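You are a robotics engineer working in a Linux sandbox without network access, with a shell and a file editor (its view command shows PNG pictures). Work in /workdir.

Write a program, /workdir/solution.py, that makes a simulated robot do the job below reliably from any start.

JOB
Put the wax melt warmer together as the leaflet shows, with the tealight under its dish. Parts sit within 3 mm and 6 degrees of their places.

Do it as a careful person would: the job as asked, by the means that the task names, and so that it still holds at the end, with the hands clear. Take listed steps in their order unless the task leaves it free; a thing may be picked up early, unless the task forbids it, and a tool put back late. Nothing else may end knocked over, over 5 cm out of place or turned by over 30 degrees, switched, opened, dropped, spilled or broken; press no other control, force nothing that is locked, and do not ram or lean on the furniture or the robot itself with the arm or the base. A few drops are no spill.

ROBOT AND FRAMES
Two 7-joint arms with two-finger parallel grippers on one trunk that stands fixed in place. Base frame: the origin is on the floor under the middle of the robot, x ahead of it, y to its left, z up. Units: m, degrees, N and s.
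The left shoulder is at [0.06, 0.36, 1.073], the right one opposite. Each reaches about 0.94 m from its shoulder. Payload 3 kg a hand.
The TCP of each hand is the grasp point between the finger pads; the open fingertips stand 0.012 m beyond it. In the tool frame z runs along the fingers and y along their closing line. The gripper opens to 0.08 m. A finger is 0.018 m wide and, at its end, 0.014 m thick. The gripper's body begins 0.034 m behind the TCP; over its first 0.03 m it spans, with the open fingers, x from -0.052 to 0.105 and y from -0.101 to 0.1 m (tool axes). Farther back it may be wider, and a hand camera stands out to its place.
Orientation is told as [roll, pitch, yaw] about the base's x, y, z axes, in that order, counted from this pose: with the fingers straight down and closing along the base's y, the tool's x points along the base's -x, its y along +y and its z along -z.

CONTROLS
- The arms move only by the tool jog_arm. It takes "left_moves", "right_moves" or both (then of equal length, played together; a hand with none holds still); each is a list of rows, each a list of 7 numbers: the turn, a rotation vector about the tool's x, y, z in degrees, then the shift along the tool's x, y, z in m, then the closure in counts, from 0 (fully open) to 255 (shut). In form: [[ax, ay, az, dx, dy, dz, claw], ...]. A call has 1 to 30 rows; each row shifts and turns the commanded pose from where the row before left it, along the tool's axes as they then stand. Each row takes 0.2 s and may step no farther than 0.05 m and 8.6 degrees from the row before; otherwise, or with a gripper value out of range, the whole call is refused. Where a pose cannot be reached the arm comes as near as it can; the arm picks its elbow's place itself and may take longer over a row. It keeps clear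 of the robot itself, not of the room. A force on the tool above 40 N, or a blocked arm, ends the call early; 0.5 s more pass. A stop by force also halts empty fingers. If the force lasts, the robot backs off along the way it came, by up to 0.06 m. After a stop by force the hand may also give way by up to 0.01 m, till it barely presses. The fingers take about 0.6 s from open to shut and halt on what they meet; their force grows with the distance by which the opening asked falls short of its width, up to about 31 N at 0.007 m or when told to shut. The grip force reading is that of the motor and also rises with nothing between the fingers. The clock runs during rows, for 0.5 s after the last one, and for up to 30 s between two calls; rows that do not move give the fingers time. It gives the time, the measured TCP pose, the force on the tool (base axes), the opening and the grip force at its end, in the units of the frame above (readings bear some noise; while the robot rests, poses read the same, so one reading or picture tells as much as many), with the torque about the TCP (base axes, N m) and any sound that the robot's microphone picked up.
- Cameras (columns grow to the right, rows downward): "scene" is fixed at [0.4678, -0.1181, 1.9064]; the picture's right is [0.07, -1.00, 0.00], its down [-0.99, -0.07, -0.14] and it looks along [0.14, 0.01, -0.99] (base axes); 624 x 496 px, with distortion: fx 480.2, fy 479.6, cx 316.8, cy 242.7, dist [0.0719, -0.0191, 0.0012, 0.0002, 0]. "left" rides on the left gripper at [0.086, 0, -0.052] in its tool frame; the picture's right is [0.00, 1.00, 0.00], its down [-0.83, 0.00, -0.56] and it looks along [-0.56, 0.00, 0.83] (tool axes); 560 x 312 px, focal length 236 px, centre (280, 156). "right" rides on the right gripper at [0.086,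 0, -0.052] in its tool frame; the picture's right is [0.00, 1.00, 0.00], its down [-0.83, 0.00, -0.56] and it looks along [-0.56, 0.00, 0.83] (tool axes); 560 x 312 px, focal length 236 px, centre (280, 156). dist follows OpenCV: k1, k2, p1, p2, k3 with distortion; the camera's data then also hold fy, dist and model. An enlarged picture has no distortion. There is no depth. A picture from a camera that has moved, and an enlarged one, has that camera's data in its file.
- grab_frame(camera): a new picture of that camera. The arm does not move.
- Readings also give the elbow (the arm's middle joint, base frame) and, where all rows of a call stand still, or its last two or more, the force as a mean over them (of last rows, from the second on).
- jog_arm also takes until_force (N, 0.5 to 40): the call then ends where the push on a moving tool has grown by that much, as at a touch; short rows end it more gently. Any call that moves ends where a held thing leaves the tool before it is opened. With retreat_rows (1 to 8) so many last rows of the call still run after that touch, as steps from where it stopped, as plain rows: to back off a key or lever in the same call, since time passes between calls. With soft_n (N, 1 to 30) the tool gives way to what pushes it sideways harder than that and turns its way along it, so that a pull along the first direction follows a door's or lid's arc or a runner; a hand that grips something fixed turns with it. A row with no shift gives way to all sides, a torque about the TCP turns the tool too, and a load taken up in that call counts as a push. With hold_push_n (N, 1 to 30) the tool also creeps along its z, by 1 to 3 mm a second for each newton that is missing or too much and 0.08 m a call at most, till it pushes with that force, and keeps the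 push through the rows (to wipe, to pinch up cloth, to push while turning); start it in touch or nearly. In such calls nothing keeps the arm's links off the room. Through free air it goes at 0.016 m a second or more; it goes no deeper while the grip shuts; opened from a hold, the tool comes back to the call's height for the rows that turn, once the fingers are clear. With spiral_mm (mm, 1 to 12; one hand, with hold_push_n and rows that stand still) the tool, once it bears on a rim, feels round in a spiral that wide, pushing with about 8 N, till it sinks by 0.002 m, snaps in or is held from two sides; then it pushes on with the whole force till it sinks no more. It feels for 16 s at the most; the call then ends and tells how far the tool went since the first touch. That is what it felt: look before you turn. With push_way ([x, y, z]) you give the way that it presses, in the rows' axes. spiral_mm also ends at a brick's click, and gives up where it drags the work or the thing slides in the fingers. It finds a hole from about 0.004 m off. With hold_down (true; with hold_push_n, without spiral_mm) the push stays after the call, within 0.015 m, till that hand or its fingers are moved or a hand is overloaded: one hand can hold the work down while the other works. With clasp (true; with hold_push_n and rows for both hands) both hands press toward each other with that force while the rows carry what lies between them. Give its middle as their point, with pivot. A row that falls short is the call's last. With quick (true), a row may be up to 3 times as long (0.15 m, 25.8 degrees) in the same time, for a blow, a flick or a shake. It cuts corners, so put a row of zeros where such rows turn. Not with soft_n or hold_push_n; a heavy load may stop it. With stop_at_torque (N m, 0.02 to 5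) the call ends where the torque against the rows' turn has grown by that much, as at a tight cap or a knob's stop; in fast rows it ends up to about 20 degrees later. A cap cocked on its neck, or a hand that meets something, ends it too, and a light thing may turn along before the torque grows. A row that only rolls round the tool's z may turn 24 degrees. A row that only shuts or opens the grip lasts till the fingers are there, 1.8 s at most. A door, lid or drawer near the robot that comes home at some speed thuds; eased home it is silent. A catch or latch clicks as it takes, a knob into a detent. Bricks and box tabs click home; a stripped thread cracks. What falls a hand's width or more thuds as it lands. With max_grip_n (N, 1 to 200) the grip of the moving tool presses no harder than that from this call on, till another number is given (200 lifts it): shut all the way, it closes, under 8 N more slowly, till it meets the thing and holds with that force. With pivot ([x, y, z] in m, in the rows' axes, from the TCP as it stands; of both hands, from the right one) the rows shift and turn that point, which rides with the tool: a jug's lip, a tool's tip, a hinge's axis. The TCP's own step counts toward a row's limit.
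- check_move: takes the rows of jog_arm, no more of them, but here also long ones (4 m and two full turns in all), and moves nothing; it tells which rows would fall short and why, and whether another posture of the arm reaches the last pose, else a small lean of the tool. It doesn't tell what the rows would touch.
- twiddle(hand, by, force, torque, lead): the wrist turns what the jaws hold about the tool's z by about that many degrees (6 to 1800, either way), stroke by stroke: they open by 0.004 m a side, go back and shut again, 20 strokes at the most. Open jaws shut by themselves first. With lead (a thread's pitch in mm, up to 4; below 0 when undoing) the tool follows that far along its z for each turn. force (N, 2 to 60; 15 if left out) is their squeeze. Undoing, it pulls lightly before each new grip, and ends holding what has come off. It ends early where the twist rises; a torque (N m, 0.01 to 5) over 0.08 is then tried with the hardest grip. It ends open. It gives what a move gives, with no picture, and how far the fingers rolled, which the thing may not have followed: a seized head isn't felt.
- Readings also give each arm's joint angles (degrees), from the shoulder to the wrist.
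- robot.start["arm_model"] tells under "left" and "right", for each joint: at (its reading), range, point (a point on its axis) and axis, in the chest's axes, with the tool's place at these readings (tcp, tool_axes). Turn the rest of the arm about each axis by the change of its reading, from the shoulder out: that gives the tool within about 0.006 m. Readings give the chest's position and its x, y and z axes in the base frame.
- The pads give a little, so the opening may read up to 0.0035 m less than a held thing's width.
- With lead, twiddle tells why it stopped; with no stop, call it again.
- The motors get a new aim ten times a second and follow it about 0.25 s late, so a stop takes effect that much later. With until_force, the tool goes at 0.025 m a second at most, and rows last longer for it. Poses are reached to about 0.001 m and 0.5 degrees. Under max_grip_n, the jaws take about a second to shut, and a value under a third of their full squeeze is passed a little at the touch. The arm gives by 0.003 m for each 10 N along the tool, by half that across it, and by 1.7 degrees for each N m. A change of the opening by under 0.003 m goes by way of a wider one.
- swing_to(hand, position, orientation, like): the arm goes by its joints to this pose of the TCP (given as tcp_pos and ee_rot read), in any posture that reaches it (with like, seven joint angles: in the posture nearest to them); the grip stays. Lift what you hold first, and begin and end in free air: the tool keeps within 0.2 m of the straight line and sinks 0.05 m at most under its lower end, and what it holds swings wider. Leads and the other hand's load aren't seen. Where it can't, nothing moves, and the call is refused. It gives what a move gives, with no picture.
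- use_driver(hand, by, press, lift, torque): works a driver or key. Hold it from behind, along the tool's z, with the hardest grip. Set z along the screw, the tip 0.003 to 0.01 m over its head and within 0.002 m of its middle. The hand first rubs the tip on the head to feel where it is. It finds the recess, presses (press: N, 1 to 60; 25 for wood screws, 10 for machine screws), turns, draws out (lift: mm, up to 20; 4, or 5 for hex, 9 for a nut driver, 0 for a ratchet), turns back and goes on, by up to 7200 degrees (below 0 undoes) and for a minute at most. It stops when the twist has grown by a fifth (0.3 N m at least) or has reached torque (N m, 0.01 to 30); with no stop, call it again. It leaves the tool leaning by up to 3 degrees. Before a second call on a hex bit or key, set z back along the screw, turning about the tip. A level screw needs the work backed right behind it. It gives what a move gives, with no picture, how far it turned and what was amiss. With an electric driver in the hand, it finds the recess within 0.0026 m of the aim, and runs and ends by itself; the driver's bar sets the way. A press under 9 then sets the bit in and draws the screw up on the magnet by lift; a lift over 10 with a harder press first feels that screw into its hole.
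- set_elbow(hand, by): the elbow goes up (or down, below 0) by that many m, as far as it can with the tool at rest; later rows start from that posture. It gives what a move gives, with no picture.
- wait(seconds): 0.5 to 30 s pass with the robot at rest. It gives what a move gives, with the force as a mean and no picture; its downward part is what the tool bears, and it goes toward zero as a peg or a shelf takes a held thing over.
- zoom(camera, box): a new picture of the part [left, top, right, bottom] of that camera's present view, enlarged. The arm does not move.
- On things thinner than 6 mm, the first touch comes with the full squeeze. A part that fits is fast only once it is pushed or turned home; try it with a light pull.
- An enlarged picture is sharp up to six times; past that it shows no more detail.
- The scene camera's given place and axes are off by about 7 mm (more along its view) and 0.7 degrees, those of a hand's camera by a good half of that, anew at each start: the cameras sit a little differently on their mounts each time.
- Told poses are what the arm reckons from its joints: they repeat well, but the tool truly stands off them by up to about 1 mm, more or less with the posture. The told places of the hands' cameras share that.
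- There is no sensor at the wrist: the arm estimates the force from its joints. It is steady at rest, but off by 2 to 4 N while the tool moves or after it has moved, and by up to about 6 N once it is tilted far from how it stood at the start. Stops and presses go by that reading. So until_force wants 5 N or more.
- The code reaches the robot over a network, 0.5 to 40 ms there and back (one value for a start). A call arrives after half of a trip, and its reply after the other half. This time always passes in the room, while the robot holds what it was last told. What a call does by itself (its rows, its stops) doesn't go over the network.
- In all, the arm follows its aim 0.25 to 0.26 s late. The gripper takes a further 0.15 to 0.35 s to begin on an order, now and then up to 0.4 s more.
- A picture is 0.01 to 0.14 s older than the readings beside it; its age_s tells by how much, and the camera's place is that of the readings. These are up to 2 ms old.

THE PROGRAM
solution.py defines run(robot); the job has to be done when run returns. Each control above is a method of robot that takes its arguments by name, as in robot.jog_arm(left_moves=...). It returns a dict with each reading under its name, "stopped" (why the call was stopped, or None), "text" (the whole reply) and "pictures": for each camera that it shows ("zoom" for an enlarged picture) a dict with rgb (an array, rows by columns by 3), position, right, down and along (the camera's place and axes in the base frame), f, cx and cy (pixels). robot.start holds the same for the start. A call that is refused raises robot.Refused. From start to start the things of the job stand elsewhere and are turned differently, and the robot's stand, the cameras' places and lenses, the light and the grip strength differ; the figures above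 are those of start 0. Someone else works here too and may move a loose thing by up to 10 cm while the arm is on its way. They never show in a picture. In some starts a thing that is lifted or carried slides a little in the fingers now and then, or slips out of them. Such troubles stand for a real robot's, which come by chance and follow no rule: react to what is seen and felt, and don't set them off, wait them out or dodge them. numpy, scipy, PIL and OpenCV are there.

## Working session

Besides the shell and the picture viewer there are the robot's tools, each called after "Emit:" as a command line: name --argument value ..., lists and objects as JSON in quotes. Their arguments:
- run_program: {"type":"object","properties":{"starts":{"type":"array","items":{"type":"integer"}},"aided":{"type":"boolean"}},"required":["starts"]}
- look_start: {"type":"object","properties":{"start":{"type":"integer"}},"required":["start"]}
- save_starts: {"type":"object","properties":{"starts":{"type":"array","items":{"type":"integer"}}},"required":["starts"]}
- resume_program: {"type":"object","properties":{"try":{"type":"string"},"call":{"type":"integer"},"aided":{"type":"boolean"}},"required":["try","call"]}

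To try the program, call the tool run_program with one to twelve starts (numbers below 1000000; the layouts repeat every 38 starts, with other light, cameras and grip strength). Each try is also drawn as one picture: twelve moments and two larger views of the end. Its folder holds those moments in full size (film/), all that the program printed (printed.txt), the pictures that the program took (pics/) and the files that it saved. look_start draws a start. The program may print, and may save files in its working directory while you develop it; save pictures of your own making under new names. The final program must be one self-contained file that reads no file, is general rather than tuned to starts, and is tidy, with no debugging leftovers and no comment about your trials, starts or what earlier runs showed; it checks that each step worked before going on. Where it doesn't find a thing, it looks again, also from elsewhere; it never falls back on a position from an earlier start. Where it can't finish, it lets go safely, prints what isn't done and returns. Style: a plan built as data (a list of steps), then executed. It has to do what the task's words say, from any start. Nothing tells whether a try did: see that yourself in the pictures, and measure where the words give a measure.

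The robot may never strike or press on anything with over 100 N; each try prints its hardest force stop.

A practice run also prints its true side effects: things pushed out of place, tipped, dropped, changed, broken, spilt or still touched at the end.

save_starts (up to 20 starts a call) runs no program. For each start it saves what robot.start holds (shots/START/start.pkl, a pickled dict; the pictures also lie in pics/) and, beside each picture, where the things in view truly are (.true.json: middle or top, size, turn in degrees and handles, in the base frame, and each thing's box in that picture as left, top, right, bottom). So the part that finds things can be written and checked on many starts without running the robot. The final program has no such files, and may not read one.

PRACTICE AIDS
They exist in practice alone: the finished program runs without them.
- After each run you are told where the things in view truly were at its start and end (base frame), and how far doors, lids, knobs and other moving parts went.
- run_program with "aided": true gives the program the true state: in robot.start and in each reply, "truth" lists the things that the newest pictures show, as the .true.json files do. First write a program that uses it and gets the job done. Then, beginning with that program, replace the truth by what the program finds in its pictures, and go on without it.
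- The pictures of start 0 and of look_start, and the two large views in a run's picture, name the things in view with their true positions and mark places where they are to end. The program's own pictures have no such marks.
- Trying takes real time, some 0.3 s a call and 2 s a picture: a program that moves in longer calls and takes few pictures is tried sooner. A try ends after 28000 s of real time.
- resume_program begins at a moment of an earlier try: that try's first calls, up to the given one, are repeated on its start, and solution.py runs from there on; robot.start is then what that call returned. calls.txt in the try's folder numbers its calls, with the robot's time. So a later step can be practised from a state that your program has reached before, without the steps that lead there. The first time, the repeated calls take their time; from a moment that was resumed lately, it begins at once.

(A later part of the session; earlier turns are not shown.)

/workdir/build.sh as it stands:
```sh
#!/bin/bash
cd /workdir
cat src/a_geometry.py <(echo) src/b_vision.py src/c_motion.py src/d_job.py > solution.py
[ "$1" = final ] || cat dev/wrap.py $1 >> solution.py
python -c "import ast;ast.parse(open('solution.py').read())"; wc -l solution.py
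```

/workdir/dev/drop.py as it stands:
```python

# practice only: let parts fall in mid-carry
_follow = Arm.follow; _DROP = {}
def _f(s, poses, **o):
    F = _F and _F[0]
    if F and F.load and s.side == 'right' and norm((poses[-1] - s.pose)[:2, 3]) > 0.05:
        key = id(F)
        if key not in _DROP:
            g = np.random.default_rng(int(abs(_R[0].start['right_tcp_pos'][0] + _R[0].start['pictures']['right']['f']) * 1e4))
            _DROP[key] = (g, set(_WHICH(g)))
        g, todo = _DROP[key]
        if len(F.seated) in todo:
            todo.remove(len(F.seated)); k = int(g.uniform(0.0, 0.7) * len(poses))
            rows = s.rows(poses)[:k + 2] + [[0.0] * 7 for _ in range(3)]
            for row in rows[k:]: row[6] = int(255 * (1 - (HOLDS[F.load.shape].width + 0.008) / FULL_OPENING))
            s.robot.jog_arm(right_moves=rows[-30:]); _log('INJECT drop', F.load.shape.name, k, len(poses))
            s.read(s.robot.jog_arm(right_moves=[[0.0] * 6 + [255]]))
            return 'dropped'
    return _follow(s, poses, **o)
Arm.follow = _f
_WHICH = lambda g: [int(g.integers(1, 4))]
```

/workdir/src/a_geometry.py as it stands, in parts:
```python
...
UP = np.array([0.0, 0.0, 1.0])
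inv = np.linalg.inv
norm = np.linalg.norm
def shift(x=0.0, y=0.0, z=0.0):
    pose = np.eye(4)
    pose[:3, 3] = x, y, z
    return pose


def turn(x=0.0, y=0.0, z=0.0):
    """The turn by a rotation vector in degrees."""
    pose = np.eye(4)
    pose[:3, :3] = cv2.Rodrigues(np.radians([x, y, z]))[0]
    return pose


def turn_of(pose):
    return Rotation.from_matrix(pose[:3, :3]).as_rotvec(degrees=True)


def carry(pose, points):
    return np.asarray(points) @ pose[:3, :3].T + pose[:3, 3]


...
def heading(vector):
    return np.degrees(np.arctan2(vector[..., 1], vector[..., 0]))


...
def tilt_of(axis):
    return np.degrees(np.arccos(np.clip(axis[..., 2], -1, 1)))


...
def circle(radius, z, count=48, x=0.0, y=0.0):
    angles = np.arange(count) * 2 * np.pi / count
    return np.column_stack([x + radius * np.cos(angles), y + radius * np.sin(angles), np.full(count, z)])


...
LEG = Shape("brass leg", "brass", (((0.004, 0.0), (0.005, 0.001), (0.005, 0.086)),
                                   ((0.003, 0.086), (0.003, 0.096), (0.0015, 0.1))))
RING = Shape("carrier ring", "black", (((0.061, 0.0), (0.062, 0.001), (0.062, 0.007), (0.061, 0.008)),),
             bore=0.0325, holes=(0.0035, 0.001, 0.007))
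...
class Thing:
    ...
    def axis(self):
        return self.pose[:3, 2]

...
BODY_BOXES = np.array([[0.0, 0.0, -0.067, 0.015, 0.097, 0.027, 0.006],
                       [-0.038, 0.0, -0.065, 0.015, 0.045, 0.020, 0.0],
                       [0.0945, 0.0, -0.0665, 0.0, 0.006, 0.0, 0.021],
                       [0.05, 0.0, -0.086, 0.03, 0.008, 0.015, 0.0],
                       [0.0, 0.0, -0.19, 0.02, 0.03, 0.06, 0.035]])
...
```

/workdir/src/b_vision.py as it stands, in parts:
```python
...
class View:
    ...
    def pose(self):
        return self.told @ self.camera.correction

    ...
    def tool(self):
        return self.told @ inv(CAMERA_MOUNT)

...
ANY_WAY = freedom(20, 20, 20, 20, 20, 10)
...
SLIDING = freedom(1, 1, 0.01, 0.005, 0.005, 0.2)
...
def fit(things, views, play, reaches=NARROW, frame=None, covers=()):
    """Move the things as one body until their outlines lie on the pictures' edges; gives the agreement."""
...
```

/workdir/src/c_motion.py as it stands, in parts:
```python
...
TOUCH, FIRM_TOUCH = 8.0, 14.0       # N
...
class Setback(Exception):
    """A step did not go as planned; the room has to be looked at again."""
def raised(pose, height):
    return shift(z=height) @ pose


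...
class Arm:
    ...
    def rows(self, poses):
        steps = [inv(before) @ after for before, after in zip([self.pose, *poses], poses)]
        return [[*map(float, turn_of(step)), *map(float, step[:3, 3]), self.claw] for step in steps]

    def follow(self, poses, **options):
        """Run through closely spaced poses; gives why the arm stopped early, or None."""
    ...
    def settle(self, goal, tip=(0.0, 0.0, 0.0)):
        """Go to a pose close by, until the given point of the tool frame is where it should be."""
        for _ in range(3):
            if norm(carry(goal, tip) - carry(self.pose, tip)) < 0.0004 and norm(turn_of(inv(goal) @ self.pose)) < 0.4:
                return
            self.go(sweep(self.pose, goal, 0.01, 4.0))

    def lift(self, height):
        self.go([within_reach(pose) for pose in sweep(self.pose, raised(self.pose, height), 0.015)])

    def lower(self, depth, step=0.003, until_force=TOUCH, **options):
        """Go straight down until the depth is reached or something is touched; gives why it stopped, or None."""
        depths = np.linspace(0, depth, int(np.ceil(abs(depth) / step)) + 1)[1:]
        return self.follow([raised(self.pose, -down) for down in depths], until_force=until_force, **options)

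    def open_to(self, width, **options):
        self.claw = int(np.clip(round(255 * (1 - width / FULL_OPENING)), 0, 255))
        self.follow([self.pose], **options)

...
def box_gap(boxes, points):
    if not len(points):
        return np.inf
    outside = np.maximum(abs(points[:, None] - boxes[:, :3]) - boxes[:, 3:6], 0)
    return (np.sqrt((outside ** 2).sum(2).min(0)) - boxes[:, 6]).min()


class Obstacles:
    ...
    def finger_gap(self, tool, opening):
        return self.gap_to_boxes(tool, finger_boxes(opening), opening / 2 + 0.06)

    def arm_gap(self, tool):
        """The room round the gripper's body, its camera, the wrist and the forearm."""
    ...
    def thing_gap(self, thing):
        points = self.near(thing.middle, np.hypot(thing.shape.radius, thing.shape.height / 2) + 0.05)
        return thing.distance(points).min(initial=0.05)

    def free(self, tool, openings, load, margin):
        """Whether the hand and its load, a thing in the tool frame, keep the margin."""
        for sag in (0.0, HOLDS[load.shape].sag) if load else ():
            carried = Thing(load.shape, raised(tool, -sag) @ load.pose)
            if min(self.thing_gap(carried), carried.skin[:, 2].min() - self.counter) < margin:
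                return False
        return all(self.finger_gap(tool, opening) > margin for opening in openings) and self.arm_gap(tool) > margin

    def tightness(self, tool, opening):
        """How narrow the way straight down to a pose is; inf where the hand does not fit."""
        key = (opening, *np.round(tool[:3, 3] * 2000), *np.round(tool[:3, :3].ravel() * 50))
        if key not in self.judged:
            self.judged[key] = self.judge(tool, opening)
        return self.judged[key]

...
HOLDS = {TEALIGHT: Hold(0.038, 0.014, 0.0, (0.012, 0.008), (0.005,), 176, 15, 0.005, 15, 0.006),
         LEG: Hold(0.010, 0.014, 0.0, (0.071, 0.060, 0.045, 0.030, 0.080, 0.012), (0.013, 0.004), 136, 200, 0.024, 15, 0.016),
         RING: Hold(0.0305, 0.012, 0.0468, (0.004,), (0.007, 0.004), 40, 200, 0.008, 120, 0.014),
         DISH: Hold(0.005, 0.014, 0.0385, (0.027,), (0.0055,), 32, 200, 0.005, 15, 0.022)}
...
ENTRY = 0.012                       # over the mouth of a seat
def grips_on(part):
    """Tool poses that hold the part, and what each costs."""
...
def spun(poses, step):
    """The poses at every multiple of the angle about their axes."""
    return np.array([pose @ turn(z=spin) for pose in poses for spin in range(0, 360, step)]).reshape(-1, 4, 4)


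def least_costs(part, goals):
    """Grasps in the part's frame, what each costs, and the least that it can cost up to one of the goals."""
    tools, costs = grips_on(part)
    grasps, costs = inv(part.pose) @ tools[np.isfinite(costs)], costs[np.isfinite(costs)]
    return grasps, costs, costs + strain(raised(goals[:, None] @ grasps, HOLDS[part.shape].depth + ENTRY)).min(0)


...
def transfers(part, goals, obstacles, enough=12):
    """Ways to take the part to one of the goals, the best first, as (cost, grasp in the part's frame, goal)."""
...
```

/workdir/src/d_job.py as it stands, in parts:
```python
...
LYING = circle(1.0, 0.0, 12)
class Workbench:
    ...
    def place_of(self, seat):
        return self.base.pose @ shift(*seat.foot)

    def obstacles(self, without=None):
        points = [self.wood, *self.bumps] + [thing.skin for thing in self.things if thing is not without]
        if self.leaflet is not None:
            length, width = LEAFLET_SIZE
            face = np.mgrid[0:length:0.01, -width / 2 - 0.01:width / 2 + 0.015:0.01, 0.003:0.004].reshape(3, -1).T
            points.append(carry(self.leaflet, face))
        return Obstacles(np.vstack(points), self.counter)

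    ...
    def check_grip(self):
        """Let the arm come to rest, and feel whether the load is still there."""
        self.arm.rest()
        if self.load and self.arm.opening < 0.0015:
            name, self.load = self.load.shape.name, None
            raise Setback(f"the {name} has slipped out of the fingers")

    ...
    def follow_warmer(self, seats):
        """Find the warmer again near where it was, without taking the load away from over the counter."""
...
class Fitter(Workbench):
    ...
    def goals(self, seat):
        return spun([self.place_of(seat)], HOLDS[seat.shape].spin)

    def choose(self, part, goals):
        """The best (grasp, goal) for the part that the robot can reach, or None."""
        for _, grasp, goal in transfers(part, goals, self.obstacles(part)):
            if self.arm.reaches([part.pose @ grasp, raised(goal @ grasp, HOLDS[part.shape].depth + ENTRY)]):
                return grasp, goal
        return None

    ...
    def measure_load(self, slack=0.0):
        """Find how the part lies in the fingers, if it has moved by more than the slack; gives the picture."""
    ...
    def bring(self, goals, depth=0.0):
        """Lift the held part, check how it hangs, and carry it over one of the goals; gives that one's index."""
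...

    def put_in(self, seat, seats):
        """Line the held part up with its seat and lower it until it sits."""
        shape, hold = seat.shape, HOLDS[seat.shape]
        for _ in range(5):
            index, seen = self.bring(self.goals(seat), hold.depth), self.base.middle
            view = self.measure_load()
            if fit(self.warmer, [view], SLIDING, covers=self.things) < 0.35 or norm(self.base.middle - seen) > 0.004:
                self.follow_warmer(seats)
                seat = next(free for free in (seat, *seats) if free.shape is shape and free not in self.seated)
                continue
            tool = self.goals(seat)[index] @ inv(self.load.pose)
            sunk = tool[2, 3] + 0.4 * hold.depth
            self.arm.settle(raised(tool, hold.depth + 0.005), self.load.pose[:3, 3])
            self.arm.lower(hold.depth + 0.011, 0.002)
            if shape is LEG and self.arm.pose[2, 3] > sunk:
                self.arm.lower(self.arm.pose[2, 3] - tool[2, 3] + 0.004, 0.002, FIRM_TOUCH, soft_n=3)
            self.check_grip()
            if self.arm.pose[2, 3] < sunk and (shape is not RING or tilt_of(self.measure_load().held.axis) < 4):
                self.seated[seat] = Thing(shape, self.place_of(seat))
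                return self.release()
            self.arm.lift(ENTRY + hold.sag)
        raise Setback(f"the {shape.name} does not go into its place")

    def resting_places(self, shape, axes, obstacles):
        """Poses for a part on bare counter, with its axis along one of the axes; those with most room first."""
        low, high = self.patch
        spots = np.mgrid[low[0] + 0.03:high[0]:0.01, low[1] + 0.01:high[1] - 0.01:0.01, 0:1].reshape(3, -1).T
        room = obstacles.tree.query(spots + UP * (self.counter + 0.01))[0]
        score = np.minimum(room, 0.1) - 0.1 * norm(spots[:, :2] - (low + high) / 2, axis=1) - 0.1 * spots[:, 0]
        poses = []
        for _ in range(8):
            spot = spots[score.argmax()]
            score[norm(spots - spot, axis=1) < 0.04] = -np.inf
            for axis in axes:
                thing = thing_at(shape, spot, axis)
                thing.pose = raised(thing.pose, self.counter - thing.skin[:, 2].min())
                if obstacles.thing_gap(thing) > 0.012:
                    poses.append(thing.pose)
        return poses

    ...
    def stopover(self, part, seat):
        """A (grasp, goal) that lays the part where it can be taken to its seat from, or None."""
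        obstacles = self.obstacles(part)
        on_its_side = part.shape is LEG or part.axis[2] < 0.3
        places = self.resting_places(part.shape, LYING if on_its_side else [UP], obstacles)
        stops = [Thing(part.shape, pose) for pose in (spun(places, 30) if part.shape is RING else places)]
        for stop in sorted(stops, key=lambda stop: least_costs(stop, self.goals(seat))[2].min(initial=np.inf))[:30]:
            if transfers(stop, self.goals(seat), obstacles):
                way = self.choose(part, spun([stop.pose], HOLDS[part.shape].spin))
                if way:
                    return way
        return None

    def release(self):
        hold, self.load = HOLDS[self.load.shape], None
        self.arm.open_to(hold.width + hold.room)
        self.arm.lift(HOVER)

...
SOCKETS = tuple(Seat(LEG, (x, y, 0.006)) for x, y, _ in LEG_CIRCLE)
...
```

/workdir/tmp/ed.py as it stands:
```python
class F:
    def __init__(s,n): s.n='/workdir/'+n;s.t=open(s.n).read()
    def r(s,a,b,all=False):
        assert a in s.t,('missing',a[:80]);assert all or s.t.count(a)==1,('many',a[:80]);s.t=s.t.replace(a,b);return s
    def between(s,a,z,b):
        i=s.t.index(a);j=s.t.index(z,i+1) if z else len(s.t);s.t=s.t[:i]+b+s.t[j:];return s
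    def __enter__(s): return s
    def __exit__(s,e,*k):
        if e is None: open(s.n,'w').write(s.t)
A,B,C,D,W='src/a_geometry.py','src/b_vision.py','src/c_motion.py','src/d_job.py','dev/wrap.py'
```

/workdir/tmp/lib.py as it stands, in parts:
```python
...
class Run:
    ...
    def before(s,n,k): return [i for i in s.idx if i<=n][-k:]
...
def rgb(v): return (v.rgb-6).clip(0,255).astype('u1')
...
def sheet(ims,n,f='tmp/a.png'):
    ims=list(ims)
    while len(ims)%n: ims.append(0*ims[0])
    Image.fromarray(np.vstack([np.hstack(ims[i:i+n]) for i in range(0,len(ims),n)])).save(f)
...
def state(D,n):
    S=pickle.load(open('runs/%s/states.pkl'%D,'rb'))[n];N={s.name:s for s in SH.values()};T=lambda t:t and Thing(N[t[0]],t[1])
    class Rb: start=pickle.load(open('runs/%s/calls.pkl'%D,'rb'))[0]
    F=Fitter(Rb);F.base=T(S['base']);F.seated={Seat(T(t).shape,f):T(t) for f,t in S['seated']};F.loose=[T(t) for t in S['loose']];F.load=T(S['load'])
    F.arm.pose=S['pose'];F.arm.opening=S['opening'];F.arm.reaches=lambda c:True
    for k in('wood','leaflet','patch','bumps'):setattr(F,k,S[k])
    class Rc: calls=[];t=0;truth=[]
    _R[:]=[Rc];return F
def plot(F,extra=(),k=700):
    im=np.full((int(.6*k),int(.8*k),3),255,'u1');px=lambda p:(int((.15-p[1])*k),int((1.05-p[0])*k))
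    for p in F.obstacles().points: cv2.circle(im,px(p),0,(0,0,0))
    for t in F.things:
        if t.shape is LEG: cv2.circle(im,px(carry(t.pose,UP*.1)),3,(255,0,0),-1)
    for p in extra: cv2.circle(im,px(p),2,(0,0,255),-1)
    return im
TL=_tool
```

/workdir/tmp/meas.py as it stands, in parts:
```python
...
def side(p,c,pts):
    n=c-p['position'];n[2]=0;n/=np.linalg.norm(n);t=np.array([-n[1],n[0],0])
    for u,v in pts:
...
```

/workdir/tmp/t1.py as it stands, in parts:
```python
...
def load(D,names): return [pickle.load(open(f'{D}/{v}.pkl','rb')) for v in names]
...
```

```bash
cd /workdir && grep -h -B3 -A3 "spiral" runs/01[4-7]_start12/solution.py | cut -c1-260 | head -30; for i in 4 5 6; do head -c 1500 runs/01${i}_start12/printed.txt; echo; done
```

```text
        t=robot.grab_frame(camera="right")["truth"]
        print(r["t"],r["right_tcp_pos"],r["right_ft_force"],r["right_opening"],r["stopped"],[(x["centre"],x["tilt"]) for x in t if x["name"]=="warmer base" or x["name"]=="brass leg" and x["centre"][1]<-.2])
        print([l for l in r["text"].split("\n") if not l.startswith(("left","right_","chest","t:"))])
    show(robot.jog_arm(right_moves=[[0,0,0,0,0,0,255]]*2,hold_push_n=10,spiral_mm=3))
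--
        t=robot.grab_frame(camera="right")["truth"]
        print(r["t"],r["right_tcp_pos"],r["right_ft_force"],r["right_opening"],r["stopped"],[(x["centre"],x["tilt"]) for x in t if x["name"]=="warmer base" or x["name"]=="brass leg" and x["centre"][1]<-.2])
        print([l for l in r["text"].split("\n") if not l.startswith(("left","right_","chest","t:"))])
    show(robot.jog_arm(right_moves=[[0,0,0,0,0,0,255]]*2,hold_push_n=10,spiral_mm=3))
212.6 [0.5815, -0.2442, 0.9924] [2.0, 5.1, 7.1] 0.0092 None [([0.632, -0.251, 0.921], 0), ([0.582, -0.243, 0.966], 2), ([0.648, -0.298, 0.966], 0)]
["right joints allow a turn about the tool's z of: [110.0, -210.0]", 'the right tool went since the first touch: [-0.0015, -0.0019, -0.0019]']

204.7 [0.5847, -0.242, 0.9944] [-1.0, 0.5, 2.1] 0.0092 stopped in row 2 (right hand): it sank and bears again, or is held from two sides; the commanded pose is now the measured one [([0.632, -0.251, 0.921], 0), ([0.584, -0.242, 0.966], 1), ([0.648, -0.298, 0.966], 0)]
["right joints allow a turn about the tool's z of: [110.0, -210.0]", 'the right tool went since the first touch: [0.0001, 0.0002, -0.0149]', 'stopped in row 2 (right hand): it sank and bears again, or is held from two sides; the commanded pose is now the measured one']

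204.6 [0.5847, -0.2422, 0.9942] [0.4, -0.2, 10.6] [-4.5, -0.3, 12.9] None [([0.632, -0.251, 0.921], 0), ([0.584, -0.242, 0.966], 1), ([0.648, -0.298, 0.966], 0)]
```

```bash
cd /workdir && cat > tmp/e.py <<'EOF'
from ed import *
with F(C) as f:
    f.r('''    def open_to(self''','''    def feel_round(self):
        """Bear down and search in a small spiral for where the held part sinks in."""
        self.follow([self.pose] * 2, hold_push_n=10, spiral_mm=4, push_way=(-self.pose[2, :3]).tolist())

    def open_to(self''')
    f.r("return [[*map(float, turn_of(step)), *map(float, step[:3, 3]), self.claw] for step in steps]","return [[*np.r_[turn_of(step), step[:3, 3]].round(7).tolist(), self.claw] for step in steps]")
with F(D) as f:
    f.between("    def put_in(self","    def resting_places",'''    def sink(self, tool):
        """Lower the held part into its seat, where the tool has this pose; gives whether it went in."""
        shape, depth = self.load.shape, HOLDS[self.load.shape].depth
        sunk = tool[2, 3] + 0.4 * depth
        self.arm.settle(raised(tool, depth + 0.005), self.load.pose[:3, 3])
        self.arm.lower(depth + 0.011, 0.002)
        if shape is LEG and self.arm.pose[2, 3] > sunk:
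            self.arm.lower(self.arm.pose[2, 3] - tool[2, 3] + 0.004, 0.002, FIRM_TOUCH, soft_n=3)
        if shape is LEG and self.arm.pose[2, 3] > sunk:
            self.arm.feel_round()
        self.check_grip()
        return self.arm.pose[2, 3] < sunk and (shape is not RING or tilt_of(self.measure_load().held.axis) < 4)

    def put_in(self, seat, seats):
        """Line the held part up with its seat and lower it until it sits; later tries aim a little to each side."""
        shape, hold = seat.shape, HOLDS[seat.shape]
        for aside in [*np.zeros((3, 3)), *circle(0.0015, 0.0, 3)]:
            index, seen = self.bring(self.goals(seat), hold.depth), self.base.middle
            view = self.measure_load()
            if fit(self.warmer, [view], SLIDING, covers=self.things) < 0.35 or norm(self.base.middle - seen) > 0.004:
                self.follow_warmer(seats)
                seat = next(free for free in (seat, *seats) if free.shape is shape and free not in self.seated)
            elif self.sink(shift(*aside) @ self.goals(seat)[index] @ inv(self.load.pose)):
                self.seated[seat] = Thing(shape, self.place_of(seat))
                return self.release()
            else:
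                self.arm.lift(ENTRY + hold.sag)
        raise Setback(f"the {shape.name} does not go into its place")

''')
    f.between("        for stop in sorted(stops","    def release",'''        stops.sort(key=lambda stop: least_costs(stop, self.goals(seat))[2].min(initial=np.inf))
        onward = ((way[0], stop) for stop in stops[:40] for way in transfers(stop, self.goals(seat), obstacles)[:1])
        for _, stop in sorted(islice(onward, 16), key=lambda pair: pair[0]):
            if way := self.choose(part, spun([stop.pose], HOLDS[part.shape].spin)):
                return way
        return None

''')
    f.r("obstacles.thing_gap(thing) > 0.012","obstacles.thing_gap(thing) > (0.025 if shape is LEG else 0.012)")
EOF
python tmp/e.py && ./build.sh && cat > tmp/x.py <<'EOF'
from lib import *
import lib
for D,n in [('020_start109',237),('020_start109',430),('020_start119',220),('020_start119',451),('020_start119',537),('020_start123',230),('020_start123',337)]:
    F=state(D,n);parts=[p for p in F.loose if p.shape is LEG];p=max(parts,key=lambda p:tilt_of(p.axis))
    for seat in [s for s in SOCKETS if s not in F.seated]:
        t=time.time();w=F.choose(p,F.goals(seat));k='direct'
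        if not w: w=F.stopover(p,seat);k='stop'
        P(D,n,(p.middle*1e3).round(),'%.0f'%heading(p.axis),k,w and TL(p.pose@w[0])+' -> '+TL(w[1]@w[0]),'%.1fs'%(time.time()-t))
        if w and k=='stop':
            q=Thing(LEG,w[1]);v=transfers(q,F.goals(seat),F.obstacles(p))[0];P('      then %.1f'%v[0],TL(q.pose@v[1]),TL(v[2]@v[1]))
EOF
python tmp/x.py
```

```text
1605 solution.py
020_start109 237 [ 627. -184.  914.] -102 stop [ 631.5 -163.9  924.2] yaw78 tilt18 s0.488 -> [595.5 -19.5 924.5] yaw-59 tilt18 s0.569 8.3s
      then 5.6 [573.2  17.7 925.3] yaw120 tilt42 s0.581 [ 655.8 -236.6  988.1] yaw102 tilt48 s0.546
020_start109 430 [ 603. -335.  914.] 58 stop [ 582.4 -367.9  924.9] yaw58 tilt26 s0.494 -> [583.6 -40.7 925.6] yaw89 tilt26 s0.570 8.8s
      then 5.5 [584.5  20.8 925.8] yaw90 tilt42 s0.662 [ 656.1 -236.9  988.4] yaw102 tilt48 s0.547
020_start119 220 [ 638. -219.  936.] -78 stop None 22.3sTraceback (most recent call last):
  File "/workdir/tmp/x.py", line 4, in <module>
    F=state(D,n);parts=[p for p in F.loose if p.shape is LEG];p=max(parts,key=lambda p:tilt_of(p.axis))
                                                                ~~~^^^^^^^^^^^^^^^^^^^^^^^^^^^^^^^^^^^^
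ValueError: max() iterable argument is empty
```

```bash
cd /workdir && tmp/lg 020_start119 "PRINT|survey|not sit" 260 | tail -12 | cut -c1-260; cat > tmp/x.py <<'EOF'
from lib import *
ims=[]
for D,n in [('020_start119',220),('020_start123',230),('020_start123',337)]:
    F=state(D,n);parts=[p for p in F.loose if p.shape is LEG];ims.append(plot(F))
    if not parts: continue
    p=max(parts,key=lambda p:tilt_of(p.axis));O=F.obstacles(p)
    T,c=grips_on(p);T=T[np.isfinite(c)]
    f=np.array([O.finger_gap(t,.024) for t in T]);f2=np.array([O.finger_gap(t,.016) for t in T]);a=np.array([O.arm_gap(t) for t in T])
    P(D,len(T),(f>-.0003).sum(),(f2>-.0003).sum(),(a>.006).sum(),np.sort(f[a>.006])[-3:]*1e3,np.sort(f2[a>.006])[-3:]*1e3,np.sort(a[f>-.0003])[-3:]*1e3)
r=Run('020_start119');ims[2]=cv2.resize(rgb(r.view(r.before(220,1)[0])),ims[0].shape[1::-1])
sheet(ims,3)
EOF
python tmp/x.py
```

```text
220 333.1 PRINT Setback: the hand cannot get at the brass leg
254 409.7 survey base@[689 -241 920] t0.0/0 e[-1.1 0.7 -0.6] y0.4; leg@[677 -290 965] t0.2/0 e[-1.1 -0.1 -1.2]; leg@[737 -227 965] t0.1/0 e[-0.3 0.8 -1.1]; tealight@[688 -241 936] t0.2/0 e[-0.7 0.5 -0.8]; dish@[668 -448 927] t6.0/0 e[-1.6 0.1 0.7]; ring@[715 -
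260 417.9 PRINT Setback: the hand cannot get at the brass leg
294 504.5 survey base@[689 -241 921] t0.0/0 e[-1. 0.5 -0.5] y0.5; leg@[677 -290 965] t0.2/0 e[-1. -0.4 -1.1]; leg@[737 -227 965] t0.0/0 e[-0.1 0.6 -0.8]; tealight@[688 -242 937] t0.3/0 e[-0.8 0.5 -0.5]; dish@[668 -448 927] t7.0/0 e[-1.9 0.3 1.4]; ring@[715 -23
303 523.7 PRINT Setback: the hand cannot get at the brass leg
337 601.7 survey base@[689 -241 920] t0.0/0 e[-1.1 0.8 -0.6] y0.4; leg@[677 -290 965] t0.2/0 e[-1. -0. -1.1]; leg@[737 -227 965] t0.0/0 e[-0.1 0.9 -1. ]; tealight@[688 -241 936] t0.2/0 e[-0.7 0.7 -0.8]; dish@[668 -448 928] t7.0/0 e[-2.2 0.4 1.6]; ring@[715 -23
451 768.0 PRINT Setback: the brass leg does not go into its place
487 828.8 survey base@[689 -241 921] t0.0/0 e[-1. 0.9 -0.4] y0.5; leg@[677 -290 965] t0.2/0 e[-0.9 0.1 -1. ]; leg@[737 -227 965] t0.1/0 e[-0.8 0.7 -0.9]; tealight@[689 -241 936] t0.2/0 e[-0.4 0.6 -0.6]; dish@[669 -448 927] t6.9/0 e[-1.5 0.1 0.7]; ring@[715 -23
537 895.7 PRINT Setback: the brass leg cannot be set down as it is held
550 922.6 PRINT Not done: stand the third leg in the base
550 922.6 PRINT Not done: lay the carrier ring on the legs' pins
550 922.6 PRINT Not done: set the melt dish into the ring
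020_start119 1719 401 417 237 [11.2 11.4 11.5] [11.6 11.6 12.1] [41.  42.1 44. ]
020_start123 266 16 20 0 [] [] [-16.5 -12.2  -6. ]
020_start123 267 14 18 0 [] [] [-16.5 -12.5  -6. ]
```

View /workdir/tmp/a.png

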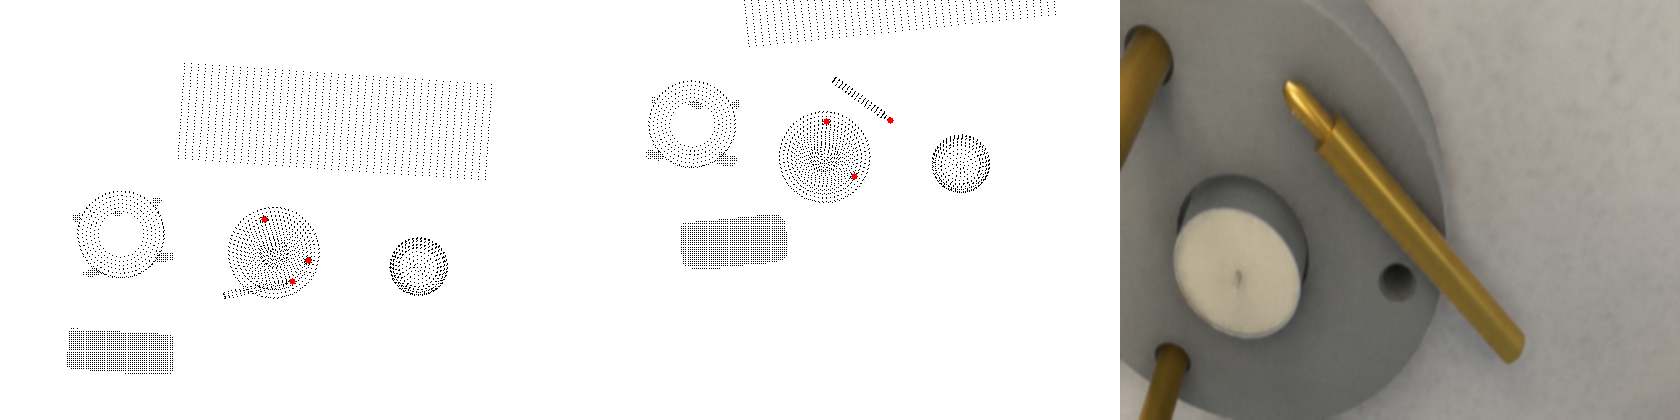

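```bash
cd /workdir && tmp/lg 020_start119 "choose \[|pick|measure_load|lower" 190 | awk '$1>338 && $1<452' | head -24; cat > tmp/e.py <<'EOF'
from ed import *
with F(D) as f:
    f.between("    def stopover(self","    def release",'''    def stopover(self, part, seat):
        """A (grasp, goal) that lays the part where it can be taken to its seat from, or else anywhere roomy."""
        obstacles, spin = self.obstacles(part), HOLDS[part.shape].spin
        on_its_side = part.shape is LEG or part.axis[2] < 0.3
        places = self.resting_places(part.shape, LYING if on_its_side else [UP], obstacles)
        anywhere = self.choose(part, spun(places, 30)) if places else None
        if not anywhere:
            return None
        stops = [Thing(part.shape, pose) for pose in (spun(places, 30) if part.shape is RING else places)]
        stops.sort(key=lambda stop: least_costs(stop, self.goals(seat))[2].min(initial=np.inf))
        onward = ((way[0], stop) for stop in stops[:40] for way in transfers(stop, self.goals(seat), obstacles)[:1])
        for _, stop in sorted(islice(onward, 16), key=lambda pair: pair[0]):
            if way := self.choose(part, spun([stop.pose], spin)):
                return way
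        return anywhere

''')
EOF
python tmp/e.py && ./build.sh && cat > tmp/x.py <<'EOF'
from lib import *
import cProfile,pstats
for D,n in [('020_start119',220),('020_start119',303),('020_start123',230),('020_start123',140)]:
    try: F=state(D,n)
    except KeyError: continue
    parts=[p for p in F.loose if p.shape is LEG];p=max(parts,key=lambda p:tilt_of(p.axis))
    for seat in [s for s in SOCKETS if s not in F.seated]:
        t=time.time();w=F.choose(p,F.goals(seat));k='direct'
        if not w: w=F.stopover(p,seat);k='stop'
        P(D,n,(p.middle*1e3).round(),'%.0f'%heading(p.axis),k,w and TL(p.pose@w[0])+' -> '+TL(w[1]@w[0]),'%.1fs'%(time.time()-t))
        if w and k=='stop':
            q=Thing(LEG,w[1])
            for v in transfers(q,F.goals(seat),F.obstacles(p))[:1]:P('      then %.1f'%v[0],TL(q.pose@v[1]),TL(v[2]@v[1]))
EOF
python tmp/x.py
```

```text
350 622.9 lower [637.2 -214.6 947.8] yaw102 tilt30 s0.525 | 
354 625.8 pick leg@[638 -219 936] t90.0/90 e[-0. -0.3 -0.7] off[0. 0.3 0.5] open 0.0091 | l0.85 l0.97
357 629.1 measure_load leg@[638 -219 992] t90.1/90 e[-0. 0.6 -0.1] slid [0. 0. 0.] TRUE slid [0.5 0.2 1. 1. ] | l0.98 l0.98 l1.00 l0.86 l0.55 l0.39 l0.39
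360 641.0 lower [561.1 -183.5 926.2] yaw209 tilt30 s0.356 foot [-150.8 81.4 5.6] | 
385 683.9 lower [581.3 -166.3 925.2] yaw30 tilt34 s0.602 | 
389 686.9 pick leg@[563 -177 914] t90.0/90 e[0. 0.1 -1.1] off[0. 0.2 0.5] open 0.0091 | l1.00 l1.00
392 692.1 measure_load leg@[563 -177 1033] t90.0/90 e[0. -0.4 -1. ] slid [0. 0. 0.] TRUE slid [-0.3 0.4 -0.1 0. ] | l0.82 l0.76 l0.56 l0.22 l1.00 l0.73 l0.53 l0.44 l0.49 l0.47 l0.38 l0.36 l0
395 701.7 measure_load leg@[653 -205 1015] t2.3/0 e[1.4 0.5 -3. ] slid [1.6 0.1 2.3] TRUE slid [-0.7 0.1 0.3 -80.3] | l0.96 l0.91 l0.48 l0.54 l0.98 l0.92 l0.52 l0.43 l0.34 l0.48 l0.45 l0.20 
399 707.6 lower [641.2 -210.2 1003.5] yaw14 tilt54 s0.382 foot [-25.3 43.5 19.9] | 
400 709.0 lower [641.2 -209.7 1002.8] yaw14 tilt54 s0.381 foot [-24.5 43.9 19.3] | 
405 713.5 measure_load leg@[646 -209 1024] t0.8/2 e[-5.2 -0.9 -1.2] slid [0. 0. 0.] TRUE slid [-0.7 -0.1 -0.8 -79.7] | l0.87 l0.86 l0.90 l0.68 l0.59 l0.51 l0.51
408 716.4 measure_load leg@[654 -207 1016] t3.6/3 e[-3.7 -0.8 -1.8] slid [-0. 0.1 1.9] TRUE slid [-0.4 0.2 -0.6 -79.6] | l0.87 l0.87 l0.91 l0.68 l0.58 l0.48 l0.54
411 721.2 lower [648.7 -208.6 1002.8] yaw14 tilt50 s0.393 foot [-25.5 42.8 20.3] | 
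412 722.6 lower [649.2 -208.1 1002. ] yaw14 tilt51 s0.393 foot [-24.1 43.1 19.6] | 
417 727.1 measure_load leg@[648 -209 1024] t0.5/8 e[-9.4 -2.9 0.9] slid [0. 0. 0.] TRUE slid [-0.2 0.9 -0.8 -78.6] | l0.94 l0.92 l0.97 l0.65 l0.63 l0.58 l0.55
420 730.8 measure_load leg@[653 -207 1018] t0.1/8 e[-10. 0.3 0.8] slid [-0. 0.1 0. ] TRUE slid [-0.4 0.2 -0.7 -78.8] | l0.94 l0.94 l0.97 l0.65 l0.61 l0.59 l0.50
424 736.9 lower [654.3 -207.1 995.8] yaw-1 tilt50 s0.402 foot [-25.6 43.6 15.8] | 
425 738.2 lower [654.3 -207.4 994.6] yaw-1 tilt50 s0.402 foot [-25.2 43.1 14.6] | 
430 742.7 measure_load leg@[645 -207 1021] t0.5/10 e[-16.6 0.7 2.8] slid [0. 0. 0.] TRUE slid [-0.6 0.1 -1.9 -77.2] | l0.54 l0.31 l0.37 l0.34 l0.87 l0.89 l0.85 l0.61 l0.44 l0.53 l0.56 l0.40 
433 745.9 measure_load leg@[653 -207 1017] t0.0/10 e[-16.1 0.1 3.4] slid [-0.1 -0. 0.1] TRUE slid [-0.1 0.6 -2. -77.5] | l0.54 l0.57 l0.51 l0.56 l0.88 l0.91 l0.89 l0.60 l0.47 l0.51 l0.41 l0.
435 749.4 lower [662.8 -207.9 1002.7] yaw-1 tilt50 s0.410 foot [-24.9 42.8 25.8] | 
436 750.6 lower [663. -208.3 1002.5] yaw-1 tilt50 s0.410 foot [-24.4 42.4 25.5] | 
441 755.1 measure_load leg@[661 -208 1025] t0.6/11 e[-8.9 0. 0.3] slid [0. 0. 0.] TRUE slid [-0.2 0.6 -1.9 -76.9] | l0.92 l0.95 l0.95 l0.67 l0.63 l0.59 l0.52
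444 758.0 measure_load leg@[653 -207 1017] t0.2/11 e[-8.9 0.3 -0.1] slid [0. 0.2 -0. ] TRUE slid [-0.6 0.6 -2.1 -76.9] | l0.94 l0.95 l0.97 l0.66 l0.64 l0.58 l0.54
1608 solution.py
020_start119 220 [ 638. -219.  936.] -78 stop None 9.2s
020_start119 303 [ 638. -219.  936.] -78 stop None 9.3s
020_start123 230 [ 907. -282.  914.] -126 stop None 0.6s
```

```bash
cd /workdir && cat > tmp/x.py <<'EOF'
from lib import *
F=state('020_start119',220);p=[p for p in F.loose if p.shape is LEG][0];O=F.obstacles(p)
T,c=grips_on(p);T,c=T[np.isfinite(c)],c[np.isfinite(c)]
f=np.array([O.finger_gap(t,.024) for t in T]);a=np.array([O.arm_gap(t) for t in T])
tl=tilt_of(-T[:,:3,2]);ask=np.degrees(np.arcsin(abs(T[:,2,1])))
for t in np.unique(tl[ask<3].round()):
    m=np.nonzero((tl.round()==t)&(ask<3)&(f>0))[0]
    if len(m):
        i=m[a[m].argmax()];P(TL(T[i]),'f%.1f a%.1f'%(f[i]*1e3,a[i]*1e3),'own %.1f'%(1e3*box_gap(BODY_BOXES,carry(inv(T[i]),p.skin))),O.tightness(T[i],.024))
EOF
python tmp/x.py
```

```text
[ 630.  -181.9  944.2] yaw-78 tilt2 s0.514 f2.3 a38.0 own 37.1 0.3203551941853675
[ 630.1 -182.3  944.7] yaw-78 tilt6 s0.518 f2.8 a44.0 own 37.0 0.2672197183377263
[ 629.9 -181.5  945.2] yaw-78 tilt10 s0.512 f3.8 a29.8 own 35.5 0.14002243554712426
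[ 630.1 -182.7  945.6] yaw102 tilt14 s0.522 f4.3 a24.4 own 36.1 0.08174987287356485
[ 629.8 -181.1  946. ] yaw-78 tilt18 s0.511 f5.4 a19.6 own 31.9 0.0
[ 630.2 -182.9  946.3] yaw102 tilt22 s0.526 f5.3 a39.4 own 34.9 0.0
[ 629.8 -181.1  946.6] yaw-78 tilt26 s0.511 f6.7 a7.6 own 23.3 0.8639301219759657
[ 630.2 -182.7  946.7] yaw102 tilt30 s0.532 f5.9 a40.9 own 33.5 0.0
[ 630.  -182.   946.8] yaw-78 tilt34 s0.512 f7.3 a-5.8 own 14.0 inf
[ 633.5 -198.9  946.8] yaw102 tilt38 s0.533 f1.2 a39.5 own 23.8 0.4508657118400034
[ 642.4 -241.3  946.5] yaw-78 tilt42 s0.525 f0.5 a-6.0 own 25.0 inf
[ 633.2 -197.4  946.6] yaw102 tilt46 s0.539 f1.3 a30.6 own 20.3 0.4489828241129084
[ 642.7 -242.8  946.2] yaw-78 tilt50 s0.531 f0.5 a-6.0 own 21.5 inf
[ 640.7 -233.4  945.6] yaw-78 tilt58 s0.533 f0.7 a-6.0 own 12.2 inf
```

```bash
cd /workdir && cat > tmp/e.py <<'EOF'
from ed import *
with F(A) as f:
    f.r('''    def distance(self, points):''','''    @property
    def level_pose(self):
        """Its pose, spun about its axis so that y is level."""
        return shift(*self.pose[:3, 3]) @ turn(z=heading(self.axis)) @ turn(y=tilt_of(self.axis))

    def distance(self, points):''')
with F(C) as f:
    f.r("    frame = shift(*part.pose[:3, 3]) @ turn(z=heading(part.axis)) @ turn(y=tilt_of(part.axis))\n    spins = np.array([turn(z=spin)","    spins = np.array([part.level_pose @ turn(z=spin)")
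    f.r("(frame @ spins[:, None]","(spins[:, None]")
with F(D) as f:
    f.r('''        fit([part], views, ANY_WAY, covers=covers)
        if min''','''        fit([part], views, ANY_WAY, covers=covers)
        if not part.shape.holes:
            part.pose = part.level_pose
        if min''')
    f.r("spun(places, 30)) if places","spun(places[::2], spin)) if places")
EOF
python tmp/e.py && ./build.sh && cat > tmp/x.py <<'EOF'
from lib import *
import cProfile,pstats
for D,n in [('020_start119',220),('020_start119',303),('020_start109',237),('020_start109',430)]:
    try: F=state(D,n)
    except KeyError: continue
    parts=[p for p in F.loose if p.shape is LEG];p=max(parts,key=lambda p:tilt_of(p.axis));p.pose=p.level_pose
    for seat in [s for s in SOCKETS if s not in F.seated]:
        t=time.time();w=F.choose(p,F.goals(seat));k='direct'
        if not w: w=F.stopover(p,seat);k='stop'
        P(D,n,(p.middle*1e3).round(),'%.0f'%heading(p.axis),k,w and TL(p.pose@w[0])+' -> '+TL(w[1]@w[0]),'%.1fs'%(time.time()-t))
        if w and k=='stop':
            q=Thing(LEG,w[1])
            for v in transfers(q,F.goals(seat),F.obstacles(p))[:1]:P('      then %.1f'%v[0],TL(q.pose@v[1]),TL(v[2]@v[1]))
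EOF
python tmp/x.py; python tmp/plan.py > tmp/plan.txt; grep -c . tmp/plan.txt; grep NONE tmp/plan.txt | cut -c1-200; sed -n '1p;10p;13p' tmp/plan.txt
```

```text
1614 solution.py
020_start119 220 [ 638. -219.  936.] -78 stop [ 633.7 -199.5  944.1] yaw-78 tilt2 s0.513 -> [ 574.9 -239.9  922.7] yaw90 tilt2 s0.446 15.4s
      then 5.5 [ 574.9 -197.2  925.3] yaw90 tilt42 s0.515 [ 653.  -217.9  987.9] yaw92 tilt48 s0.512
020_start119 303 [ 638. -219.  936.] -78 stop [ 633.9 -199.4  943.9] yaw-78 tilt2 s0.513 -> [ 574.9 -239.8  922.8] yaw90 tilt2 s0.446 14.9s
      then 5.5 [ 574.9 -197.2  925.5] yaw90 tilt42 s0.515 [ 653.  -218.   988.1] yaw91 tilt48 s0.512
020_start109 237 [ 627. -184.  914.] -102 stop [ 631.3 -165.   922.8] yaw78 tilt6 s0.531 -> [594.4 -18.9 923.2] yaw-60 tilt6 s0.548 10.3s
      then 5.6 [573.2  17.7 925.3] yaw120 tilt42 s0.581 [ 655.8 -236.6  988.1] yaw102 tilt48 s0.546
020_start109 430 [ 603. -335.  914.] 58 stop [ 614.4 -317.3  922.5] yaw58 tilt2 s0.476 -> [584.5  19.1 923.2] yaw90 tilt2 s0.567 12.2s
      then 5.5 [584.5  20.8 925.8] yaw90 tilt42 s0.662 [ 656.1 -236.9  988.4] yaw102 tilt48 s0.547
38
0 - ght y15/2 t0/0 z40 0.6+0.1s|leg y45/4 t0/0 z68 0.2+0.1s|leg y45/4 t0/0 z68 0.2+0.1s|leg y30/34 t0/0 z68 0.3+0.1s|ing y19/-40 t0/0 z134 0.2+1.0s|ish y-9/0 t0/0 z128 0.2+0.4s
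9 - ght y-29/18 t8/8 z40 0.5+0.1s|leg y45/5 t16/16 z68 0.1+0.1s|leg y60/5 t0/0 z68 0.2+0.1s|leg y30/36 t8/8 z68 0.2+0.1s|ing y10/11 t24/24 z134 0.1+0.6s|ish y0/-51 t0/0 z128 0.1+0.4s
12 - ght y-15/10 t0/0 z40 0.4+0.2s|leg y59/1 t0/0 z68 0.2+0.0s|leg y59/16 t0/0 z68 0.2+0.1s|leg y29/16 t0/0 z68 0.2+0.1s|ing y50/-24 t16/16 z134 0.1+0.8s|ish y40/7 t0/0 z128 0.1+0.6s
```

```bash
cd /workdir && ./build.sh dev/drop.py
```

```text
1635 solution.py
```

Emit:
run_program --starts '[109,119,121,126,127,128]' --aided true

```text
start 109: the program ran to its end; ended at 983 s after 585 calls; force stops 0; side effects: none; picture: runs/021_start109/film.png
truly, at the start (base frame, m): warmer base middle [0.695, -0.253, 0.921], turned 177.0 degrees; white tealight middle [0.573, -0.413, 0.921], turned -176.0 degrees; brass leg middle [0.567, -0.106, 0.964], turned -89.0 degrees; brass leg middle [0.567, -0.156, 0.964], turned -89.0 degrees; brass leg middle [0.568, -0.206, 0.964], turned -89.0 degrees; carrier ring middle [0.746, -0.045, 0.928], turned -81.0 degrees; melt dish middle [0.675, -0.449, 0.926], turned 90.0 degrees; leg rack middle [0.567, -0.156, 0.923], turned -89.0 degrees; ring rest middle [0.746, -0.045, 0.917], turned -81.0 degrees
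truly, at the end (base frame, m): warmer base middle [0.695, -0.253, 0.921], turned 177.0 degrees; white tealight middle [0.694, -0.253, 0.937], turned -140.0 degrees; brass leg middle [0.642, -0.177, 0.915], turned -58.0 degrees; brass leg middle [0.74, -0.23, 0.966], turned -123.0 degrees; brass leg middle [0.693, -0.303, 0.966], turned -122.0 degrees; carrier ring middle [0.746, -0.045, 0.928], turned -81.0 degrees; melt dish middle [0.675, -0.449, 0.926], turned 90.0 degrees; leg rack middle [0.566, -0.156, 0.923], turned -90.0 degrees
truly, parts that move: sink unit cupboard door turns from 0 (shut) to 94 (open) degrees: 0 at the start, 0 to 0 on the way, 0 at the end
tealight is no longer where it was | Setback: dropped | brass leg has slipped out of the fingers | hand cannot get at the brass le

start 119: the program ran to its end; ended at 503 s after 345 calls; force stops 0; side effects: none; picture: runs/021_start119/film.png
truly, at the start (base frame, m): warmer base middle [0.69, -0.242, 0.921], turned 46.0 degrees; white tealight middle [0.555, -0.227, 0.921], turned -44.0 degrees; brass leg middle [0.551, 0.029, 0.964], turned -93.0 degrees; brass leg middle [0.549, -0.021, 0.964], turned -93.0 degrees; brass leg middle [0.546, -0.071, 0.964], turned -93.0 degrees; carrier ring middle [0.716, -0.024, 0.928], turned -78.0 degrees; melt dish middle [0.67, -0.448, 0.926], turned 12.0 degrees; leg rack middle [0.549, -0.021, 0.923], turned -93.0 degrees; ring rest middle [0.716, -0.024, 0.917], turned -78.0 degrees
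truly, at the end (base frame, m): warmer base middle [0.69, -0.242, 0.921], turned 46.0 degrees; white tealight middle [0.689, -0.242, 0.937], turned -43.0 degrees; brass leg middle [0.653, -0.207, 0.966], turned -107.0 degrees; brass leg middle [0.737, -0.228, 0.966], turned -122.0 degrees; brass leg middle [0.678, -0.29, 0.966], turned -133.0 degrees; carrier ring middle [0.69, -0.242, 1.006], turned -73.0 degrees; melt dish middle [0.69, -0.242, 1.01], turned 40.0 degrees; leg rack middle [0.549, -0.021, 0.923], turned -93.0 degrees
truly, parts that move: sink unit cupboard door turns from 0 (shut) to 94 (open) degrees: 0 at the start, 0 to 0 on the way, 0 at the end
Setback: dropped | brass leg has slipped out of the fingers

start 121: the program ran to its end; ended at 619 s after 378 calls; force stops 0; side effects: none; picture: runs/021_start121/film.png
truly, at the start (base frame, m): warmer base middle [0.656, -0.297, 0.921], turned -109.0 degrees; white tealight middle [0.574, -0.495, 0.921], turned -93.0 degrees; brass leg middle [0.543, -0.018, 0.964], turned -74.0 degrees; brass leg middle [0.557, -0.066, 0.964], turned -74.0 degrees; brass leg middle [0.571, -0.114, 0.964], turned -74.0 degrees; carrier ring middle [0.723, -0.089, 0.928], turned -92.0 degrees; melt dish middle [0.702, -0.463, 0.926], turned 129.0 degrees; leg rack middle [0.557, -0.066, 0.923], turned -74.0 degrees; ring rest middle [0.723, -0.089, 0.917], turned -92.0 degrees
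truly, at the end (base frame, m): warmer base middle [0.655, -0.296, 0.921], turned -110.0 degrees; white tealight middle [0.656, -0.296, 0.937], turned -63.0 degrees; brass leg middle [0.647, -0.247, 0.966], turned 110.0 degrees; brass leg middle [0.616, -0.328, 0.966], turned -136.0 degrees; brass leg middle [0.702, -0.313, 0.966], turned -127.0 degrees; carrier ring middle [0.655, -0.296, 1.006], turned -111.0 degrees; melt dish middle [0.656, -0.296, 1.01], turned 146.0 degrees; leg rack middle [0.557, -0.066, 0.923], turned -73.0 degrees
truly, parts that move: sink unit cupboard door turns from 0 (shut) to 94 (open) degrees: 0 at the start, 0 to 0 on the way, 0 at the end
Setback: dropped | brass leg has slipped out of the fingers

start 126: the program ran to its end; ended at 501 s after 342 calls; force stops 0; side effects: none; picture: runs/021_start126/film.png
truly, at the start (base frame, m): warmer base middle [0.632, -0.251, 0.921], turned 79.0 degrees; white tealight middle [0.743, -0.52, 0.921], turned -127.0 degrees; brass leg middle [0.673, -0.005, 0.964], turned -88.0 degrees; brass leg middle [0.675, -0.055, 0.964], turned -88.0 degrees; brass leg middle [0.677, -0.105, 0.964], turned -88.0 degrees; carrier ring middle [0.877, -0.136, 0.928], turned -87.0 degrees; melt dish middle [0.848, -0.351, 0.926], turned -174.0 degrees; leg rack middle [0.675, -0.055, 0.923], turned -88.0 degrees
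truly, at the end (base frame, m): warmer base middle [0.632, -0.251, 0.921], turned 79.0 degrees; white tealight middle [0.632, -0.251, 0.937], turned -119.0 degrees; brass leg middle [0.664, -0.213, 0.966], turned -145.0 degrees; brass leg middle [0.582, -0.242, 0.966], turned -125.0 degrees; brass leg middle [0.648, -0.298, 0.966], turned -129.0 degrees; carrier ring middle [0.632, -0.251, 1.006], turned -40.0 degrees; melt dish middle [0.632, -0.251, 1.01], turned 158.0 degrees
truly, parts that move: sink unit cupboard door turns from 0 (shut) to 94 (open) degrees: 0 at the start, 0 to 0 on the way, 0 at the end
Setback: dropped | brass leg has slipped out of the fingers

start 127: the program ran to its end; ended at 578 s after 378 calls; force stops 0; side effects: none; picture: runs/021_start127/film.png
truly, at the start (base frame, m): warmer base middle [0.793, -0.242, 0.921], turned 47.0 degrees; white tealight middle [0.642, -0.442, 0.921], turned -158.0 degrees; brass leg middle [0.632, 0.017, 0.964], turned -89.0 degrees; brass leg middle [0.633, -0.033, 0.964], turned -89.0 degrees; brass leg middle [0.634, -0.083, 0.964], turned -89.0 degrees; carrier ring middle [0.847, -0.026, 0.928], turned -112.0 degrees; melt dish middle [0.756, -0.5, 0.926], turned 127.0 degrees; leg rack middle [0.633, -0.033, 0.923], turned -89.0 degrees; ring rest middle [0.847, -0.026, 0.917], turned -112.0 degrees
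truly, at the end (base frame, m): warmer base middle [0.793, -0.242, 0.921], turned 47.0 degrees; white tealight middle [0.793, -0.243, 0.937], turned -145.0 degrees; brass leg middle [0.757, -0.208, 0.966], turned -93.0 degrees; brass leg middle [0.841, -0.228, 0.966], turned -115.0 degrees; brass leg middle [0.782, -0.291, 0.966], turned -147.0 degrees; carrier ring middle [0.793, -0.242, 1.006], turned -74.0 degrees; melt dish middle [0.793, -0.242, 1.01], turned 145.0 degrees
Setback: dropped | brass leg has slipped out of the fingers

start 128: the program ran to its end; ended at 667 s after 441 calls; force stops 0; side effects: none; picture: runs/021_start128/film.png
truly, at the start (base frame, m): warmer base middle [0.7, -0.292, 0.921], turned 166.0 degrees; white tealight middle [0.559, -0.364, 0.921], turned -139.0 degrees; brass leg middle [0.586, 0.011, 0.964], turned -90.0 degrees; brass leg middle [0.586, -0.039, 0.964], turned -90.0 degrees; brass leg middle [0.585, -0.089, 0.964], turned -90.0 degrees; carrier ring middle [0.71, -0.064, 0.928], turned -96.0 degrees; melt dish middle [0.536, -0.245, 0.926], turned -84.0 degrees; leg rack middle [0.586, -0.039, 0.923], turned -90.0 degrees; ring rest middle [0.71, -0.064, 0.917], turned -96.0 degrees
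truly, at the end (base frame, m): warmer base middle [0.7, -0.292, 0.921], turned 166.0 degrees; white tealight middle [0.7, -0.291, 0.937], turned -135.0 degrees; brass leg middle [0.665, -0.256, 0.966], turned -139.0 degrees; brass leg middle [0.748, -0.278, 0.966], turned -145.0 degrees; brass leg middle [0.688, -0.34, 0.966], turned -78.0 degrees; carrier ring middle [0.7, -0.291, 1.006], turned -75.0 degrees; melt dish middle [0.7, -0.291, 1.01], turned -85.0 degrees; leg rack middle [0.586, -0.039, 0.923], turned -90.0 degrees
truly, parts that move: sink unit cupboard door turns from 0 (shut) to 94 (open) degrees: 0 at the start, 0 to 0 on the way, 0 at the end
Setback: dropped | brass leg has slipped out of the fingers | Setback: stopped in row 15 (right hand): the held thing left the too
```

```bash
cd /workdir && python tmp/sum.py 021
```

```text
021_start109 982.6 43 moved tealight; 43 tealight is no longer where it was; 143 SLID leg 31; 228 leg has slipped; 272 hand cannot get at leg; 315 hand cannot get at leg; 366 leg is not between fingers; 422 leg is not between fingers; 472 fingers met something on their way to leg; 526 leg is not between fingers; 581 leg is not between fingers; 585 done: stand third leg in base
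021_start119 497.9 178 leg has slipped
021_start121 613.9 174 leg has slipped; 311 SLID ring 4; 263 leg lowers 22.2,20.6
021_start126 495.7 172 leg has slipped
021_start127 571.8 176 leg has slipped
021_start128 661.8 98 leg has slipped; 190 leg has slipped
```

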